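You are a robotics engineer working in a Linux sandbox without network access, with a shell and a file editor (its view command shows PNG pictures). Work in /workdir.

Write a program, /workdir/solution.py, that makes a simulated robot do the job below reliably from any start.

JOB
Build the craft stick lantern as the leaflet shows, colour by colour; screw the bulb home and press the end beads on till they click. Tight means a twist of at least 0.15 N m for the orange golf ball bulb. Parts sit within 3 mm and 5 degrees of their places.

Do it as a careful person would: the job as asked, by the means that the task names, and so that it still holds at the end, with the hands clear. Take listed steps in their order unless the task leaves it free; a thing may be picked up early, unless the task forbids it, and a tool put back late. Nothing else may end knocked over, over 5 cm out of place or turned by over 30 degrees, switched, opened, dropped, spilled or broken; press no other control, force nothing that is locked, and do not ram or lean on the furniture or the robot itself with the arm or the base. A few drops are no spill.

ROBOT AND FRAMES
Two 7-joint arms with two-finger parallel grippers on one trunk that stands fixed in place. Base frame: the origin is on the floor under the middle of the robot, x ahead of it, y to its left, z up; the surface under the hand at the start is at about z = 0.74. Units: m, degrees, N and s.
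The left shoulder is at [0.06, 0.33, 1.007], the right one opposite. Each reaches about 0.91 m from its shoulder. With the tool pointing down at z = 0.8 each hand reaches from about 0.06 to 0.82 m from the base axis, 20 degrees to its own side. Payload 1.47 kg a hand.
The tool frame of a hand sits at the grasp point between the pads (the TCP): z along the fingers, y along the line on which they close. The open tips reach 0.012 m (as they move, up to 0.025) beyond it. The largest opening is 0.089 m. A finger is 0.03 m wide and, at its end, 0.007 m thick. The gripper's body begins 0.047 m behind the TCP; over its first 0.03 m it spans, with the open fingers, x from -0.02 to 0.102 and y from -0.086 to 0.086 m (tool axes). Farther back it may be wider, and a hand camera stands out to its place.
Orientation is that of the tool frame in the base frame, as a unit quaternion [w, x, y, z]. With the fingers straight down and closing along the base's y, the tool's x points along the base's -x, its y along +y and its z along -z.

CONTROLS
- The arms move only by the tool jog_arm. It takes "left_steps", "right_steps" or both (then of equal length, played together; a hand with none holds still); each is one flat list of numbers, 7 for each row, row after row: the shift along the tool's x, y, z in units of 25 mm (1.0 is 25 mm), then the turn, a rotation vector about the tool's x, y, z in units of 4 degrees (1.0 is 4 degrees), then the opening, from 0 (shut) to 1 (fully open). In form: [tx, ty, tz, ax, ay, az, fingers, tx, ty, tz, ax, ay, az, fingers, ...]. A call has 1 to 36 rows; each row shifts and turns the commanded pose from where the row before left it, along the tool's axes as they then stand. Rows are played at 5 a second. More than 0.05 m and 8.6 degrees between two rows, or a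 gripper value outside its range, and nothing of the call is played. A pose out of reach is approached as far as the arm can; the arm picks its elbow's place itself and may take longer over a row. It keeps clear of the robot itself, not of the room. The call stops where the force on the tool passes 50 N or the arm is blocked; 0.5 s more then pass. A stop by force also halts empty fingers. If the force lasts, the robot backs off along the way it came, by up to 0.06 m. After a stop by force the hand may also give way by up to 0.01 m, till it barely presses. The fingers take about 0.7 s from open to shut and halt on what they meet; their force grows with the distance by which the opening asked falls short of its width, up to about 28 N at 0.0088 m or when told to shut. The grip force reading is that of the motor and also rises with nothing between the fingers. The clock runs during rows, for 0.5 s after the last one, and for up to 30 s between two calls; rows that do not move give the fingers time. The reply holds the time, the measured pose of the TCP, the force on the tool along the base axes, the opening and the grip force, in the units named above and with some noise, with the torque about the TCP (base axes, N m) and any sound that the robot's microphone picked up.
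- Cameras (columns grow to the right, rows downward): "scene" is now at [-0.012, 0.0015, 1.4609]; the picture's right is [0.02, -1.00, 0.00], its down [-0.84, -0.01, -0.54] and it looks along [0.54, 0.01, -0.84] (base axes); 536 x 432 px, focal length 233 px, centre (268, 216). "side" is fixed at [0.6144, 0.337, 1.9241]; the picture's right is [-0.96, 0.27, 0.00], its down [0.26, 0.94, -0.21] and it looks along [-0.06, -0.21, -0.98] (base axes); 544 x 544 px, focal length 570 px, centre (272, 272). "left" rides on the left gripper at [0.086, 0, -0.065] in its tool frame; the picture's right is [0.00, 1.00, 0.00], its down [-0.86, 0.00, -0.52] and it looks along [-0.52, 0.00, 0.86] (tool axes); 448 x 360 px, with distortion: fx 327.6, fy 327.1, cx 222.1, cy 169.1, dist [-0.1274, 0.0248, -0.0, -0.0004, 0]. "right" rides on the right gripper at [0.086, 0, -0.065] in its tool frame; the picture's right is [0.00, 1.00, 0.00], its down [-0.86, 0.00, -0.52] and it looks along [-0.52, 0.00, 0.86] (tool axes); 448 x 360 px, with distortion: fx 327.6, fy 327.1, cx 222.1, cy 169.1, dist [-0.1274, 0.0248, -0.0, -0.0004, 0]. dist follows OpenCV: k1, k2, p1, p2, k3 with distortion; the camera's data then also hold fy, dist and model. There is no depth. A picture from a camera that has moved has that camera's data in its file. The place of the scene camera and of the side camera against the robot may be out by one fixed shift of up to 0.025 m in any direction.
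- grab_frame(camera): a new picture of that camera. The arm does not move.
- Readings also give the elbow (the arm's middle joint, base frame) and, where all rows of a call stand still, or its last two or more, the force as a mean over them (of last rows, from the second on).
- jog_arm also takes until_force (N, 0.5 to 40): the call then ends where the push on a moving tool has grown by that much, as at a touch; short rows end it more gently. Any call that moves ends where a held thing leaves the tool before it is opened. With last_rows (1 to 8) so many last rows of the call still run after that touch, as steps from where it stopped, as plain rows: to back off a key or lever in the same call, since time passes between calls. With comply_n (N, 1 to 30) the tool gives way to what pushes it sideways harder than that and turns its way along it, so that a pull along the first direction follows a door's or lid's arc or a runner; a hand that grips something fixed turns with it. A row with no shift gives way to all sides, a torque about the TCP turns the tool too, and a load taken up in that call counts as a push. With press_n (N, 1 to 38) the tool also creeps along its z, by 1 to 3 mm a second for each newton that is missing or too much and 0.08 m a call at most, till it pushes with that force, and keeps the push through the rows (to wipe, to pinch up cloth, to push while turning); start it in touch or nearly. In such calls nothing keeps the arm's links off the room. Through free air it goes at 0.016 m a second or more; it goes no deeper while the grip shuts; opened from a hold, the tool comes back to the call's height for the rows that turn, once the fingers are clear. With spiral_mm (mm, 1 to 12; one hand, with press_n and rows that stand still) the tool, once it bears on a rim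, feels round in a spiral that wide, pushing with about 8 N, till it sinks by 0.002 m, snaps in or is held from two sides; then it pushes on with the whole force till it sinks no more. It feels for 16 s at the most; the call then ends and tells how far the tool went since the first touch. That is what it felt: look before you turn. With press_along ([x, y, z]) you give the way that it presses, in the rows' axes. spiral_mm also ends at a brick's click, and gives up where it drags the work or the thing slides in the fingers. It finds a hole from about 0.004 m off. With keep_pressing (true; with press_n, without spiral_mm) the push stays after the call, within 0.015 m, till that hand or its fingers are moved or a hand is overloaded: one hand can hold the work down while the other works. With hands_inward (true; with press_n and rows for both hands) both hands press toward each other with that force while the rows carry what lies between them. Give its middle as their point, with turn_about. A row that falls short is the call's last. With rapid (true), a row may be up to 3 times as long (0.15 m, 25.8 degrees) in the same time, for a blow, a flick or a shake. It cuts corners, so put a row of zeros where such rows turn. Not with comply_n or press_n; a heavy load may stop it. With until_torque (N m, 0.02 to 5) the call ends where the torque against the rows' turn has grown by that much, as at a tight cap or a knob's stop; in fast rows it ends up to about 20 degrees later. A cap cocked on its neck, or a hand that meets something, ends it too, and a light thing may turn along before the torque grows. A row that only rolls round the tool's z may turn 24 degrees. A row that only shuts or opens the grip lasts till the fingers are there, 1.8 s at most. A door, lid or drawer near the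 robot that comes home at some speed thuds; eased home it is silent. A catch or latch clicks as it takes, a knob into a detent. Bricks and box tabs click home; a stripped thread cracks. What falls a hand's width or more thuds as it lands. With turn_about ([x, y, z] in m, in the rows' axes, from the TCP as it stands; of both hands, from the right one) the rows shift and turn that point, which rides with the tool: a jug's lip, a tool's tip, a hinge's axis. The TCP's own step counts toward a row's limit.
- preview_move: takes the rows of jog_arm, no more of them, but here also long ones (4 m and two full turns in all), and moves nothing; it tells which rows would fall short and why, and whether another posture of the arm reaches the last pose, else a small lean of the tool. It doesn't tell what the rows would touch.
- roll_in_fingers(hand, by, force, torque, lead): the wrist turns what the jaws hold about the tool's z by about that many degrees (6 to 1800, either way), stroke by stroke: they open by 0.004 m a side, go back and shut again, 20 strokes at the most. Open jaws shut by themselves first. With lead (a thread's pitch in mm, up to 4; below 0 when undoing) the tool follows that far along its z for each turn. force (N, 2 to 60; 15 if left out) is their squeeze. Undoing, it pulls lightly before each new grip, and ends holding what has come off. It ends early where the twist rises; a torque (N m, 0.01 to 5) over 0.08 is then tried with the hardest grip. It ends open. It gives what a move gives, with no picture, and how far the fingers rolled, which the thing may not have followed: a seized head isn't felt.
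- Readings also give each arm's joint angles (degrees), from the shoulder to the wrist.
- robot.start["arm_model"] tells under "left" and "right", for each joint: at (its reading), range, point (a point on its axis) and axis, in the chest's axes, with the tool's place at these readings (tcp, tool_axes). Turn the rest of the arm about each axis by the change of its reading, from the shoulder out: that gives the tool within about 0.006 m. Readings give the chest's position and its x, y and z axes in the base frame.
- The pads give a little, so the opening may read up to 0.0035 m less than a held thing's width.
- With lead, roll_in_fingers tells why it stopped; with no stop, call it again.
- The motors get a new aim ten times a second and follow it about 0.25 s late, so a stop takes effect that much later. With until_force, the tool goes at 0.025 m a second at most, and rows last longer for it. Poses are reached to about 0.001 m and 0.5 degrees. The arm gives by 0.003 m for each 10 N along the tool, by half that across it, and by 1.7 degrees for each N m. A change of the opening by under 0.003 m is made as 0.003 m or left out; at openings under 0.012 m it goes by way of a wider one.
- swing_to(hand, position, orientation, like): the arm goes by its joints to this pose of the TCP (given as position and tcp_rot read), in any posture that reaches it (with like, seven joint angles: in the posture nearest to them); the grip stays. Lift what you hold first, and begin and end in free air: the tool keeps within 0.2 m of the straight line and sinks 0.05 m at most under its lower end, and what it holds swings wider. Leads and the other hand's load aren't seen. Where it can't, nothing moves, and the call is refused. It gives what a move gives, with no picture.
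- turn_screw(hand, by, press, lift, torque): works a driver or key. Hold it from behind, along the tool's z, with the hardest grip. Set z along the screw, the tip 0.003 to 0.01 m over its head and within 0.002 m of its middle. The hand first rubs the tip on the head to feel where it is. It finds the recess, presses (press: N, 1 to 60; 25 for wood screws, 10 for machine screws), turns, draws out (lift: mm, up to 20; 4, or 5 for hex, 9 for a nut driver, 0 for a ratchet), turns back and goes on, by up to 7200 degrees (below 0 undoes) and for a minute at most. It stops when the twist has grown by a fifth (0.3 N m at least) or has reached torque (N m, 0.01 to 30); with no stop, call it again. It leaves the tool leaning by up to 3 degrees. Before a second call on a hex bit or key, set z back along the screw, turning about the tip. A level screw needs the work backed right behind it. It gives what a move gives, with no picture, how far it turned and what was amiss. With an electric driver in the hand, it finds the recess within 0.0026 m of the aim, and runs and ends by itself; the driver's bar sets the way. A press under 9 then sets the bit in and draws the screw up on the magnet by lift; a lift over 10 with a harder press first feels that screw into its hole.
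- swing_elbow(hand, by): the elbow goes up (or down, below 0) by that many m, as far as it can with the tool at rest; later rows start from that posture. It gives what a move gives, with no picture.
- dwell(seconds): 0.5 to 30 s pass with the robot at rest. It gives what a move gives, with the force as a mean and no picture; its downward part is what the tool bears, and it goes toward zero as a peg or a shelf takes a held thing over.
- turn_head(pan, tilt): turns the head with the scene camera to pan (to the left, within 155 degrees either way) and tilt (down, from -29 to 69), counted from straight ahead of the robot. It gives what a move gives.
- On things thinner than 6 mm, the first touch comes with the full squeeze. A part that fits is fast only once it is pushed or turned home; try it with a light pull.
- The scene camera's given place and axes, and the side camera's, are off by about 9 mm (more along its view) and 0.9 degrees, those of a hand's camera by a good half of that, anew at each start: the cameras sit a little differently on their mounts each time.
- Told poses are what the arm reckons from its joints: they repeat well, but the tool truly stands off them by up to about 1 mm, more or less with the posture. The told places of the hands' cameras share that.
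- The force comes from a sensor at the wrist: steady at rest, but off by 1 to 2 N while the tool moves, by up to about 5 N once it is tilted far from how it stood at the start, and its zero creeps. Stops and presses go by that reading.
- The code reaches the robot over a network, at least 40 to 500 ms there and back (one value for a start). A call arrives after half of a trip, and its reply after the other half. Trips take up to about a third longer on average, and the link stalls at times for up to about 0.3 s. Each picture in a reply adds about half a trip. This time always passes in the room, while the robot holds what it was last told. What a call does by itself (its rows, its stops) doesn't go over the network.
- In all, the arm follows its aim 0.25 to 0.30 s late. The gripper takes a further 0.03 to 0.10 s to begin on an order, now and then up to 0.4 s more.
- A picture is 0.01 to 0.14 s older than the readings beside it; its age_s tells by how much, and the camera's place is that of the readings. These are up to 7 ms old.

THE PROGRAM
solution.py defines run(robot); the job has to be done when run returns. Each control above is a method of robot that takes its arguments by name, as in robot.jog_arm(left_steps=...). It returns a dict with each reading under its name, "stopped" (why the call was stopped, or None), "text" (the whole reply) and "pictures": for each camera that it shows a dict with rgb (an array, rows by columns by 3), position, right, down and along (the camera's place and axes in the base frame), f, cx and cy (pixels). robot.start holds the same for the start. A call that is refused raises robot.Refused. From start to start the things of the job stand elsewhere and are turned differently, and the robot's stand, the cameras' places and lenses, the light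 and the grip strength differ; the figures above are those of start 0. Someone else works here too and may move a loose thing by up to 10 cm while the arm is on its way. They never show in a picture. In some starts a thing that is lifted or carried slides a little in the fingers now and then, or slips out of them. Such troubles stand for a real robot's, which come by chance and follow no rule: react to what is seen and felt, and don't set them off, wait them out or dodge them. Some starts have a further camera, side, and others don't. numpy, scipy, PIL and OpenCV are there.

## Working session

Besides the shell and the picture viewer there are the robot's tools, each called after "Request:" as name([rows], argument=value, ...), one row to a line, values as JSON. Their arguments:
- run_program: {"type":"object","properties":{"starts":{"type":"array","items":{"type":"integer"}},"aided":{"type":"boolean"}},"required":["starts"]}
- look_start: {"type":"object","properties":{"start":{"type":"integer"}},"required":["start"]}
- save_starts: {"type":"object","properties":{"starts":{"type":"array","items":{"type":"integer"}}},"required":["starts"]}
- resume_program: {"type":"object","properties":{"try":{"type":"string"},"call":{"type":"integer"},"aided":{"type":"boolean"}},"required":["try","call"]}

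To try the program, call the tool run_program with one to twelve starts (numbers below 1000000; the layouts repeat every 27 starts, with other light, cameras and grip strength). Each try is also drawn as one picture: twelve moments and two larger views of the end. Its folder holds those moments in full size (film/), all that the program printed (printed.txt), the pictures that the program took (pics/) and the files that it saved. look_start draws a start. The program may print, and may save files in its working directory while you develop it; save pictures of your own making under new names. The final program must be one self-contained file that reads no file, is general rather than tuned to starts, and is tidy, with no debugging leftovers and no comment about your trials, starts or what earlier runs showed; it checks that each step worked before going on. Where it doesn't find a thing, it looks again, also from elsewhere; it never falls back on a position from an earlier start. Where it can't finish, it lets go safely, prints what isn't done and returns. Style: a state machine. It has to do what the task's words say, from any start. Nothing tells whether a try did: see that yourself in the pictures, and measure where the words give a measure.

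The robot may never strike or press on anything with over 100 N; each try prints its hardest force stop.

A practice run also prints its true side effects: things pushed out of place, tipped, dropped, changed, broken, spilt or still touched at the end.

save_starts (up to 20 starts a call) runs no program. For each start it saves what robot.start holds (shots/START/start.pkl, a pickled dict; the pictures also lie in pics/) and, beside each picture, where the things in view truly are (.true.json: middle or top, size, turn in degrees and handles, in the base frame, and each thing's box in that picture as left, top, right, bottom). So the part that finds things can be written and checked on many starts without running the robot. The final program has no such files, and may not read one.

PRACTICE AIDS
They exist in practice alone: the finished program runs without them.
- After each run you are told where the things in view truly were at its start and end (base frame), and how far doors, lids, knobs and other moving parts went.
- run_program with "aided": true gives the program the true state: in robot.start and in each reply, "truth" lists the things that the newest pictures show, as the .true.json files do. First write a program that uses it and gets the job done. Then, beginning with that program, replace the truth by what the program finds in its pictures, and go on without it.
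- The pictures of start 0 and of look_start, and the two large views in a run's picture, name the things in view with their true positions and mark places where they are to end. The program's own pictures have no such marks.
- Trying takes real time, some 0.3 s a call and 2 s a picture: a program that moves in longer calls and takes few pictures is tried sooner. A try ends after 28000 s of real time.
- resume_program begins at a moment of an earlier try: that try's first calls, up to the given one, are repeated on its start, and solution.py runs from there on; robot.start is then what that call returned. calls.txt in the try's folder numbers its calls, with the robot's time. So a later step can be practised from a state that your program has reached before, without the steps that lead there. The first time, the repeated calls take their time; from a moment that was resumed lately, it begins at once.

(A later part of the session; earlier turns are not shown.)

```bash
cd /workdir && for s in 1 9 4; do echo "--- $s"; grep -E 'press=|until=40|spira|roll_|twist' runs/018_start$s/trace.txt | sed -E 's/ J\[[^]]*\]//; s/jog_a //; s/z\[[^]]*\]//' | cut -c1-200; done
```

```text
--- 1
98 roll_ by=1080 lead=3.6 torqu=0.2 t=232.3 r p[0.499, 0.0031, 0.8533]  F[0.2, 0.2, 0.1] T[-0.03, 0.03, -0.01] g 0.064 STOP the twist at the wrist rose to the torque asked for | fingers rolled: 670.0 
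  twist 0.26
652 right=5 press=12 t=1043.5 r p[0.5838, 0.0056, 0.9181]  F[-3.5, -3.4, 11.7] T[0.0, 0.12, 0.01] g 0.0 | heard: snap
700 right=5 press=12 t=1113.5 r p[0.5007, -0.0805, 0.9187]  F[-3.1, -1.7, 11.9] T[-0.02, 0.14, 0.01] g 0.0
701 right=5 press=20 t=1115.3 r p[0.5011, -0.0804, 0.9179]  F[-6.8, -3.9, 20.2] T[-0.06, 0.25, 0.0] g 0.0 | heard: snap
751 right=5 press=12 t=1185.7 r p[0.4974, 0.0892, 0.9191]  F[-3.3, -3.3, 11.8] T[-0.03, 0.16, -0.01] g 0.0
752 right=5 press=20 t=1187.5 r p[0.4981, 0.09, 0.9187]  F[-4.9, -5.1, 19.6] T[-0.09, 0.19, 0.0] g 0.0
753 right=5 press=29 t=1189.3 r p[0.4999, 0.0906, 0.9186]  F[-0.2, -0.9, 0.1] T[0.06, 0.05, -0.01] g 0.0 STOP stopped in row 5 (right hand): the force on the tool passed its limit at 50 N (the reading
800 right=5 press=12 t=1260.3 r p[0.415, 0.0033, 0.9178]  F[-2.5, -4.2, 11.5] T[-0.03, 0.13, 0.0] g 0.0 | heard: snap | stops so far: 1, the hardest at 50 N
--- 9
102 roll_ by=1080 lead=3.6 torqu=0.2 t=237.2 r p[0.546, 0.0824, 0.8549]  F[-0.2, -0.1, -0.1] T[0.03, -0.02, 0.0] g 0.0653 STOP the twist at the wrist rose to the torque asked for | fingers rolled: 670
  twist 0.26
555 right=3 press=5 spira=3 t=899.6 r p[0.4954, 0.0498, 0.8725]  F[0.8, -0.1, 0.5] T[0.02, 0.09, 0.01] g 0.0175 STOP stopped in row 3 (right hand): it sank and bears again, or is held from two sides; 
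709 right=5 press=12 t=1130.6 r p[0.5203, 0.0024, 0.9189]  F[-1.5, -1.6, 11.6] T[-0.05, 0.23, 0.0] g 0.0
710 right=5 press=20 t=1132.3 r p[0.5211, 0.003, 0.9179]  F[-3.4, -3.6, 19.7] T[-0.08, 0.27, 0.01] g 0.0 | heard: snap
760 right=5 press=12 t=1201.5 r p[0.6236, 0.0543, 0.9182]  F[-2.3, -2.8, 10.7] T[-0.06, 0.19, 0.01] g 0.0 | heard: snap
810 right=5 press=12 t=1271.3 r p[0.5696, 0.1606, 0.9193]  F[-1.4, -3.5, 11.1] T[0.01, 0.15, 0.02] g 0.0
811 right=5 press=20 t=1273.0 r p[0.5703, 0.161, 0.9183]  F[-4.7, -5.9, 19.4] T[-0.06, 0.26, 0.01] g 0.0 | heard: snap
902 right=5 press=12 t=1434.4 r p[0.4625, 0.1094, 0.919]  F[-1.1, -2.2, 11.7] T[-0.03, 0.17, 0.0] g 0.0
903 right=5 press=20 t=1436.1 r p[0.463, 0.1099, 0.9179]  F[-2.2, -3.4, 19.2] T[-0.1, 0.22, -0.01] g 0.0 | heard: snap
--- 4
97 roll_ by=1080 lead=3.6 torqu=0.2 t=259.5 r p[0.4809, 0.0502, 0.854]  F[0.2, 0.1, -0.1] T[-0.01, 0.04, 0.01] g 0.0644 STOP the twist at the wrist rose to the torque asked for | fingers rolled: 678.0
  twist 0.24
643 right=5 press=12 t=1193.8 r p[0.4959, 0.1344, 0.9173]  F[-2.4, -3.2, 11.5] T[-0.06, 0.1, 0.02] g 0.0 | heard: snap
693 right=5 press=12 t=1277.7 r p[0.398, 0.0673, 0.9173]  F[-1.7, -3.5, 11.0] T[-0.04, 0.13, 0.03] g 0.0 | heard: snap
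745 right=5 press=12 t=1362.7 r p[0.5642, 0.0355, 0.9185]  F[-4.2, -4.2, 12.5] T[-0.01, 0.19, 0.02] g 0.0
746 right=5 press=20 t=1364.7 r p[0.565, 0.0361, 0.9178]  F[-6.0, -5.0, 19.8] T[-0.03, 0.24, 0.0] g 0.0
747 right=5 press=29 t=1366.6 r p[0.5665, 0.037, 0.9173]  F[-6.3, -6.0, 28.8] T[-0.1, 0.29, 0.03] g 0.0
748 right=5 press=38 t=1368.5 r p[0.5685, 0.0381, 0.9176]  F[-6.4, -6.8, 38.3] T[-0.14, 0.26, 0.02] g 0.0
749 right=8 until=40 t=1370.8 r p[0.5716, 0.0398, 0.9178]  F[-2.4, -2.6, 5.2] T[-0.02, 0.21, 0.02] g 0.0 STOP stopped in row 7 (right hand): the force on the tool passed its limit at 52 N (the reading
```

```bash
cd /workdir && wc -l src/*.py && ls runs | tail -20 && cat dev/build.sh dev/tr.sh
```

```text
   82 src/a_geom.py
  199 src/b_arm.py
  128 src/c_models.py
  229 src/d_vision.py
  139 src/e_find.py
  232 src/f_kinds.py
  185 src/g_world.py
  245 src/h_plan.py
   86 src/i_crew.py
  528 src/j_job.py
 2053 total
007_start5
008_start1
009_start1
010_start1
011_start1
011_start3
012_start1
013_start1
014_start1
015_start1
015_start23
015_start26
015_start9
016_start1
016_start9
017_start1
017_start9
018_start1
018_start4
018_start9
#!/bin/bash
# usage: build.sh [python assignments]
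cd /workdir
{ cat src/*.py; echo; echo "RESUME=None; STOP_AFTER=0; VERBOSE=1"; echo "$1"; cat dev/harness.py; } > solution.py
python -c "import ast;ast.parse(open('solution.py').read())" && python -m pyflakes solution.py 2>/dev/null | grep -v redefinition | head
#!/bin/bash
# tr.sh run fromcall tocall
awk -v a=$2 -v b=$3 '/^[0-9]+ /{n=$1} n>=a && n<=b' /workdir/runs/$1/trace.txt | grep -v 'grab_' | sed -E 's/ J\[[^]]*\]//; s/jog_a //' | cut -c1-${4:-210}
```

```bash
cd /workdir && cat src/j_job.py
```

```text
# ---------------------------------------------------------------- the job

LAYERS = ("green", "yellow", "red", "green", "yellow", "red")
BULB_SET_IN, BULB_HOME = 0.0625, 0.056    # the height of its tip over the base's foot
THREAD_LEAD = 3.6
TIGHT = 0.15
DIRECT = 9             # a route that costs less needs no second thought
TRIES = 14             # for each part


def leaflet_steps():
    """(kind, places in the base's axes), in the leaflet's order."""
    steps = [(BULB, [shift(z=BULB_SET_IN)])]
    for k, colour in enumerate(LAYERS):
        across = turn("z", 0 if k % 2 else 90)
        steps.append((SLATS[colour], [across @ shift(0, y, PLATE_TOP + k * LAYER) for y in (-PITCH, PITCH)]))
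    top = PLATE_TOP + len(LAYERS) * LAYER
    return steps + [(FRAME, [shift(z=top)]), (BEAD, [shift(x, y, top + 0.017) for x, y in CORNERS])]


def view_pose(target, distance, yaw, pitch):
    """The pose of a hand whose camera looks at the target from that distance."""
    T = hand_down((0, 0, 0), yaw, pitch)
    return pose(np.array(target) - apply(T @ MOUNT, (0, 0, distance))) @ T


class Job:
    """A state machine: each state is a method that does its work and returns the next state."""

    def __init__(self, robot):
        self.world = World()
        self.crew = Crew(robot, self.world)
        self.steps = leaflet_steps()
        self.shots = []           # the pictures that the present state relies on
        self.routes = self.part = self.arm = self.choice = None
        self.place = None         # where a part is being mounted, in the base's axes
        self.tries = 0
        self.failed = []          # grasps that came to nothing

    def run(self):
        state = self.survey
        while state:
            try:
                state = state()
            except Trouble as trouble:
                print(f"{state.__name__}: {trouble}")
                self.tries += 1
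                state = None if state == self.stop else self.recover
            if self.tries > TRIES and state:
                state = self.stop

    @property
    def kind(self):
        return self.steps[0][0]

    # ------------------------------------------------------------ getting to know the table

    def survey(self):
        """Finds the base, the leaflet and the parts, and how each hand's camera sits."""
        world, crew = self.world, self.crew
        for arm in sorted(crew.arms, key=lambda arm: arm.side * arm.aim[1, 3]):
            crew.park(arm)
        overview = self.sight_base()
        x, y = world.base[:2, 3]
        shots = self.survey_side(crew.right)
        overview.remount(crew.right.mount_error)
        for back, apart_by in ((0.5, 0.03), (0.56, 0.04), (0.46, 0.02)):
            pair = [crew.look_from(crew.right, view_pose((0.9, y - 0.28 + side * apart_by, world.table + 0.11), back, 0, 70))
                    for side in (1, -1)]
            world.leaflet = find_leaflet(pair, world.table)
            if world.leaflet:
                break
        centre = np.array([x, y, world.table + 0.1])
        close = [crew.look_at(centre, 0.27)]
        close.append(crew.look_at(centre, 0.27, close))
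        rough = world.find_base(close[0])
        fit = rough and Fit(close, base_model(), rough.pose, (0.004, 0.004, 0.01, 0.1, 0.1, 2))
        if not fit or fit.share("post") < 0.5:
            raise Trouble("the base does not show from close by")
        world.base, world.table = fit.pose, fit.pose[2, 3]
        shots += [overview, crew.look_from(crew.right, view_pose((0.79, y + 0.03, world.table), 0.42, 25, 42))]
        for shot in shots + close + self.survey_side(crew.left):
            world.observe(shot)
        world.surveyed = True
        self.orient_lantern()
        return self.choose

    def sight_base(self):
        for x, y in ((0.53, 0), (0.53, -0.2), (0.53, 0.2), (0.7, 0), (0.4, 0)):
            shot = self.crew.look_from(self.crew.right, view_pose((x, y, self.world.table), 0.47, 25, 28))
            guesses = plate_spots(shot, self.world.table)
            fits = [Fit([shot], base_model(), T, (0.01, 0.01, 0.01, 1, 1, 4), (10, 7, 5, 3, 2)) for T in guesses]
            for fit in fits:
                if fit.support > 0.5 and fit.seen > 150:
                    self.world.base = fit.pose
                    return shot
        raise Trouble("the base is nowhere to be seen")

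    def survey_side(self, arm):
        """Pictures of the slats on one side from several directions; they also calibrate that hand's camera."""
        table = self.world.table
        target = self.world.base[:3, 3] + (0.08, 0.3 * arm.side, 0.01)
        views = [(-0.02, 0.46, 0, 31), (0.06, 0.34, 0, 45), (0, 0.3, 90, 0), (0, 0.3, -90, 0),
                 (0, 0.32, 45, 15), (0, 0.32, -45, 15), (-0.05, 0.3, 0, 5)]
        shots, sightings = [], []
        for ahead, distance, yaw, pitch in views:
            tool = view_pose(target + (ahead, 0, 0), distance, yaw, pitch)
            if not np.isfinite(arm.kin.solve([tool])[1][0]):
                continue
            shots.append(self.crew.look_from(arm, tool))
            fits = [fit for kind in SLATS.values() for fit in kind.find(shots[-1], table)]
            sightings += [(shots[-1], fit.pose) for fit in fits if fit.share("hole") > 0.6]
            error = calibrate(sightings) if len(shots) >= 4 else None
            if error is not None:
                arm.mount_error = error
                for shot in shots:
                    shot.remount(error)
                return shots
        raise Trouble(f"too few slats show to calibrate the {arm.name} camera")

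    def orient_lantern(self):
        """The base looks the same from four sides: take the one from which the frame goes on best."""
        def cost(base):
            routes = Routes(self.world, self.crew.arms, *self.steps[-2], base)
            regrasped = REGRASP + 3 + min(costs.min() for costs in routes.to_go.values())
            return min([regrasped] + [routes.pick(part).cost for part in self.world.parts if part.kind is FRAME])

        self.world.base = min((self.world.base, self.world.base @ turn("z", 90)), key=cost)

    # ------------------------------------------------------------ fetching a part

    def plan(self):
        self.routes = self.routes or Routes(self.world, self.crew.arms, *self.steps[0])
        self.routes.terrain = Terrain(self.world)
        return self.routes

    def choose(self):
        """Takes on the handiest part for the present step."""
        if not self.steps:
            return self.stop
        parts = [part for part in self.world.parts if part.kind is self.kind]
        if not parts:
            return self.search
        routes = self.plan()
        self.part = min(parts, key=lambda part: routes.pick(part, self.failed).cost) if parts[1:] else parts[0]
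        return self.inspect

    def search(self):
        """Looks over the table, from where the part was last known outward, and then again from elsewhere."""
        world = self.world
        spots = [np.array([x, world.base[1, 3] + y, world.table])
                 for x in (0.36, 0.58, 0.8) for y in (-0.5, -0.25, 0, 0.25, 0.45)]
        last = np.append(self.part.middle[:2], world.table) if self.part else world.base[:3, 3]
        spots = [last] + sorted(spots, key=lambda spot: norm(spot - last))
        seen = [[] for _ in spots]
        for distance, (spot, earlier) in product((0.36, 0.3, 0.3), zip(spots, seen)):
            try:
                earlier.append(self.crew.look_at(spot, distance, earlier))
            except OutOfReach:
                continue
            world.observe(earlier[-1])
            if any(part.kind is self.kind for part in world.parts):
                return self.choose
        print(f"No {self.kind.name} is to be found.")
        return self.stop

    def inspect(self):
        """Close looks from several sides tell just how the part lies."""
        world, part, self.shots = self.world, self.part, []
        while len(self.shots) < part.kind.looks:
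            shot = self.crew.look_at(part.middle, 0.19 + 0.4 * part.kind.size, self.shots)
            world.observe(shot)
            if part not in world.parts:
                self.tries += 0.5
                return self.choose
            self.shots.append(shot.without(world.lantern_in_place()))
        fit = part.identify(self.shots, world.table)
        if not part.kind.believes(fit):
            world.parts.remove(part)
            raise Trouble(f"the pictures of the {part.kind.name} do not agree")
        part.pose = fit.pose
        return self.pick

    def still_there(self, arm):
        """Whether the part lies where it did; the new picture then adds to its pose."""
        part, kind = self.part, self.part.kind
        shot = self.crew.look(arm)
        fit = kind.fit([shot], part.pose)
        moved = apply(fit.pose, kind.anchor) - part.middle
        if fit.share(kind.colour) < 0.5 or norm(np.cross(moved, unit(part.middle - shot.eye))) > 0.004:
            return False
        self.shots.append(shot)
        part.pose = kind.fit(self.shots, part.pose).pose
        return True

    def pick(self):
        crew, part, kind, routes = self.crew, self.part, self.part.kind, self.plan()
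        choice = routes.pick(part, self.failed)
        if choice.cost > DIRECT:
            routes.deepen()
            choice = routes.pick(part, self.failed)
        if not np.isfinite(choice.cost):
            raise Trouble(f"there is no way to take the {kind.name}")
        arm, planned = choice.arm, part.middle
        self.arm = arm
        crew.travel(arm, lifted(choice.tool, HOVER))
        arm.grip(choice.opening)
        there = self.still_there(arm)
        if there:
            self.failed.append(choice.tool)
            tool = pose(part.middle - planned) @ choice.tool
            arm.go(lifted(tool, HOVER - 0.012))
            arm.go(tool, step=0.005, until_force=4)
            there = self.still_there(arm)
            self.failed.pop()
        if not there:
            raise Trouble(f"the {kind.name} is not where it was")
        arm.grasp = choice.grasp
        arm.grip(0)
        if not crew.gripping(arm):
            self.failed.append(choice.tool)
            arm.grip(choice.opening)
            raise Trouble(f"the fingers did not close on the {kind.name} as they should")
        meant = choice.tool @ inv(choice.grasp.tool)
        twin = min(kind.twins(part.pose, 3), key=lambda T: apart(T, meant)[1])
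        arm.held = Part(kind, inv(arm.tool) @ twin)
        self.world.parts.remove(part)
        crew.rise(arm)
        crew.look_in_hand(arm)
        return self.route

    def route(self):
        """Decides what the hand does with the part that it holds."""
        arm, routes = self.arm, self.plan()
        grasp = arm.grasp._replace(tool=inv(arm.held.pose))
        options = [(routes.mount(arm, grasp), self.mount)]
        if options[0][0].cost > DIRECT:
            routes.deepen()
            options += [(routes.set_down(arm, grasp), self.set_down),
                        (routes.hand_over(arm, self.crew.other(arm), grasp), self.hand_over)]
        self.choice, state = min(options, key=lambda option: option[0].cost)
        return state if np.isfinite(self.choice.cost) else self.lay_aside

    def set_down(self):
        """Puts the part down in a way from which it can be taken better."""
        crew, arm, choice = self.crew, self.arm, self.choice
        crew.travel(arm, lifted(choice.tool, HOVER - 0.01))
        arm.move(choice.tool, step=0.004, until_force=3)
        self.part = Part(arm.held.kind, choice.goal)
        self.world.parts.append(self.part)
        crew.let_go(arm, choice.opening)
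        crew.rise(arm)
        self.tries += 1
        return self.inspect

    def lay_aside(self):
        """Puts down what a hand holds, however it hangs there."""
        crew, arm, world = self.crew, self.arm, self.world
        terrain, kind = Terrain(world), arm.held.kind
        spots = terrain.benches(min(kind.size / 2 + 0.03, 0.09), world.base[:3, 3], [arm.kin.shoulder] * 2)
        spots = spots or [np.append(self.part.middle[:2], world.table)]
        tools = np.array([hand_down(spot + 0.028 * UP, yaw, 10) for spot in spots for yaw in range(0, 360, 30)])
        cost = strain(terrain, arm, tools, crowding(terrain, tools, arm.grasp.width + 0.02)[0], 0.03 + kind.size)
        tool = cheapest([cost], [arm], tools)[1]
        crew.travel(arm, lifted(tool, 0.03 + kind.size))
        arm.move(tool, step=0.005, until_force=3)
        self.part = arm.held.moved(arm.tool)
        crew.let_go(arm, arm.grasp.width + 0.02)
        crew.rise(arm)
        self.tries += 1
        return self.search

    def hand_over(self):
        """The other hand takes the slat from its top."""
        crew, giver, choice = self.crew, self.arm, self.choice
        taker, kind = choice.arm, giver.held.kind
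        in_part = inv(choice.goal) @ choice.tool
        crew.travel(giver, choice.goal @ inv(giver.held.pose))
        crew.look_in_hand(giver)
        slat = giver.tool @ giver.held.pose
        taker.grip(choice.opening)
        crew.travel(taker, slat @ in_part @ shift(z=-0.12), alone=False)
        hand = [Piece(corners(box)).placed(giver.tool) for box in finger_boxes(giver.gap)]
        for back in (0.06, 0.03):
            taker.go(slat @ in_part @ shift(z=-back), step=0.015)
            fit = Fit([crew.look(taker).without(hand)], kind.model, slat, kind.slack)
            if fit.share(kind.colour) < 0.5:
                raise Trouble(f"the {taker.name} hand does not see the {kind.name}")
            slat = fit.pose
        taker.go(slat @ in_part, step=0.004, until_force=4)
        taker.grasp = choice.grasp
        taker.grip(0)
        if not crew.gripping(taker):
            taker.grip(choice.opening)
            raise Trouble(f"the {taker.name} hand did not get hold of the {kind.name}")
        taker.held, self.arm = Part(kind, inv(taker.tool) @ slat), taker
        crew.let_go(giver, giver.grasp.width + 0.014)
        giver.go(giver.aim @ shift(z=-0.12), step=0.015)
        crew.park(giver)
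        crew.look_in_hand(taker)
        return self.route

    # ------------------------------------------------------------ building

    def mount(self):
        """Brings the held part over its place, measures both, and feels it down."""
        crew, world, arm, goal = self.crew, self.world, self.arm, self.choice.goal
        kind = arm.held.kind
        entry = kind.mouth - goal[2, 3]

        def tool(height):
            return lifted(world.base @ goal @ inv(arm.held.pose), height)

        lowest = max(0, (self.choice.tool - tool(0))[2, 3])
        middle = pose(world.base[:3, :3] @ (goal[:3, 3] * (-1, -1, 0))) @ tool(entry + 0.025)
        middle = lifted(middle, max(0, Terrain(world).sunk(apply(middle, crew.cloud(arm)), 0.025) + 0.02))
        shots = []
        for stop in [middle] * bool(np.isfinite(arm.kin.solve([middle])[1][0])) + [None]:
            crew.travel(arm, tool(entry + 0.014) if stop is None else stop)
            shots.append(crew.look_in_hand(arm))
            fit = world.fit_base(shots, world.base)
            if fit is None:
                return self.find_lantern
            world.base = fit.pose
        self.place = goal
        arm.go(tool(entry + 0.005), step=0.005, rest=1)
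        self.feel_down(arm, entry - lowest)
        crew.let_go(arm, self.choice.opening)
        crew.rise(arm, max(HOVER, entry - lowest + 0.03))
        return self.check

    def feel_down(self, arm, deepest):
        """Lowers the held part to a depth beyond the mouth of its place; if it catches there, feels round for it."""
        kind = arm.held.kind
        started = min(kind.engage, 0.012)

        def lower(depth, step):
            distance = depth - self.depth()
            return distance < 0.001 or arm.move(lifted(arm.aim, -distance), step=step, until_force=kind.push)

        arm.clicked = False
        lower(started + 0.002, 0.002)
        self.crew.look_in_hand(arm)
        if self.depth() < started - 0.002:
            arm.move(rest=3, press_n=5, spiral_mm=3, press_along=(arm.aim[:3, :3].T @ -UP).tolist())
            self.crew.look_in_hand(arm)
        if self.depth() > started - 0.002:
            lower(deepest, 0.005)
        if self.depth() < kind.engage - 0.003:
            raise Trouble(f"the {kind.name} did not go on")

    def depth(self, T=None):
        """How far the held part (or one at T in the base's axes) is beyond the mouth of its place, at the least."""
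        T = inv(self.world.base) @ self.arm.tool @ self.arm.held.pose if T is None else T
        return self.kind.mouth - apply(T, self.kind.joints)[:, 2].max()

    def find_lantern(self):
        """The lantern is not where it was: looks for it from high up."""
        world, shots = self.world, []
        self.tries += 1
        for _ in range(4):
            shots.append(self.crew.look_at(world.base[:3, 3] + 0.08 * UP, 0.4, shots))
            fit = world.find_base(shots[-1])
            if fit:
                world.base, self.routes = fit.pose, None
                world.observe(shots[-1])
                return self.route if self.arm.held else self.check
        raise Trouble("the lantern is nowhere to be seen")

    def check(self):
        """Looks whether the part sits in its place."""
        world, kind, shots = self.world, self.kind, [self.crew.look(self.arm)]
        for _ in range(3):
            fit = world.fit_base([shot.without(Part(kind, world.base @ self.place).pieces()) for shot in shots], world.base)
            if fit:
                world.base = fit.pose
                seat = world.fit_mounted(shots, kind, self.place)
                if seat is not None and (len(shots) > 1 or seat[2, 3] - self.place[2, 3] < 0.002):
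                    break
            shots.append(self.crew.look_at(apply(world.base, self.place[:3, 3]), 0.26, shots))
        else:
            if fit is None:
                return self.find_lantern
            self.part, self.place = Part(kind, world.base @ self.place), None
            raise Trouble(f"the {kind.name} is not in its place")
        self.part = Part(kind, world.base @ seat)
        if kind is BULB:
            return self.screw
        if kind is BEAD:
            return self.press_bead
        return self.done if seat[2, 3] - self.place[2, 3] < 0.0025 and seat[2, 2] > 0.999 else self.push_down

    def push_down(self):
        """A slat or the frame hangs on its posts: shut fingers push on its middle."""
        top = self.kind.hull[:, 2].max()
        terrain = Terrain(self.world)
        arm, tool = press_pose(terrain, self.crew.arms, apply(self.world.base @ self.place, (0, 0, top + 0.001)), 0)
        self.arm = arm
        arm.grip(0)
        self.crew.travel(arm, lifted(tool, self.depth(self.place) + 0.02))
        arm.move(tool, step=0.004, until_force=10)
        self.crew.rise(arm, self.depth(self.place) + 0.03)
        arm.grip(0.07)
        self.tries += 2
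        return self.check

    def screw(self):
        """Turns the bulb in until it is tight, and tries the twist once more."""
        crew, world = self.crew, self.world
        height = (self.part.middle - world.base[:3, 3])[2]
        arm, tool = screwing_pose(Terrain(world), crew.arms, apply(world.base, (0, 0, height)))
        self.arm = arm
        arm.grip(0.062)
        crew.travel(arm, lifted(tool, HOVER))
        fit = world.fit_base([crew.look(arm).without(self.part.pieces())], world.base)
        if fit is None:
            return self.find_lantern
        tool, world.base = pose(fit.pose[:3, 3] - world.base[:3, 3]) @ tool, fit.pose
        arm.go(lifted(tool, HOVER - 0.01))
        arm.go(tool, step=0.005, until_force=4)
        for _ in range(3):
            reply = arm.call("roll_in_fingers", hand=arm.name, by=1080, lead=THREAD_LEAD, torque=TIGHT + 0.05)
            arm.aim, arm.opening = arm.tool, arm.gap
            if "rose" in reply["text"]:
                break
        twist = self.try_twist(arm)
        arm.grip(0.062)
        crew.rise(arm)
        if twist < TIGHT + 0.02:
            raise Trouble(f"the bulb takes a twist of only {twist:.2f} N m")
        self.place = shift(z=BULB_HOME)
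        return self.done

    def try_twist(self, arm):
        """The twist that the bulb takes when it is turned on by a few degrees."""
        arm.grip(0)
        arm.move(rest=2)
        before, twist = arm.read("wrist_torque")[2], 0
        for _ in range(6):
            arm.move(arm.aim @ turn("z", 1.5), rest=1)
            twist = abs(arm.read("wrist_torque")[2] - before)
            if twist > TIGHT + 0.04:
                break
        return twist

    def press_bead(self):
        """Presses on the bead with shut fingers, harder and harder until it clicks."""
        crew, world = self.crew, self.world
        if self.arm.clicked:
            return self.done
        centre = apply(world.base @ self.place, (0, 0, 0.0095))
        arm, tool = press_pose(Terrain(world), crew.arms, centre, 0.0095)
        self.arm = arm
        arm.grip(0)
        crew.travel(arm, lifted(tool, 0.025))
        arm.clicked = False
        arm.move(lifted(tool, -0.004), step=0.003, until_force=3)
        for force in (12, 20, 29, 38):
            if not arm.clicked:
                arm.move(rest=5, press_n=force, press_along=(arm.aim[:3, :3].T @ -UP).tolist())
        if not arm.clicked:
            arm.move(lifted(arm.aim, -0.016), step=0.002, until_force=40)
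        crew.rise(arm, 0.04)
        if not arm.clicked:
            self.tries += 3
            raise Trouble("the bead did not click")
        return self.done

    def done(self):
        kind, places = self.steps[0]
        self.world.built.append(Part(kind, self.place))
        places.pop(int(np.argmin([norm(T[:3, 3] - self.place[:3, 3]) for T in places])))
        if not places:
            self.steps.pop(0)
        self.routes = self.place = self.part = None
        self.tries, self.failed = 0, []
        return self.choose

    # ------------------------------------------------------------ when things go wrong, and the end

    def recover(self):
        """Draws the hands back, finds out what they still hold, and goes on from there."""
        crew, arm = self.crew, self.arm
        if not self.world.surveyed:
            self.tries += 3
            return self.survey
        out = [hand for hand in crew.arms if not hand.parked]
        if len(out) == 2:
            idle = crew.other(arm)
            idle.move(idle.aim @ shift(z=-0.1), step=0.015)
            crew.park(idle)
        if arm is None or arm.parked:
            return self.check if self.place is not None else self.choose
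        if arm.held and arm.gap < arm.grasp.width / 2 - 0.002:
            self.part = arm.held.moved(arm.tool)
            crew.let_go(arm, arm.grasp.width + 0.008)
        depth = Terrain(self.world).sunk(apply(arm.aim, crew.cloud(arm)), 0.012)
        if depth > -0.03:
            arm.move(lifted(arm.aim, min(depth + 0.04, 0.09)), step=0.01)
        if arm.held:
            self.place = None
            try:
                crew.look_in_hand(arm)
            except Trouble:
                return self.lay_aside
            return self.route
        if self.place is not None:
            return self.check
        arm.grip(0.07)
        self.world.observe(crew.look(arm))
        return self.choose

    def stop(self):
        """Empties the hands, takes them out of the way and tells what is left undone."""
        for kind, places in self.steps:
            print(f"Not done: {len(places)} x {kind.name}.")
        if self.arm and self.arm.held:
            self.lay_aside()
        for arm in self.crew.arms:
            self.crew.park(arm)
        if not self.steps:
            print("The lantern is built.")


def run(robot):
    Job(robot).run()
```

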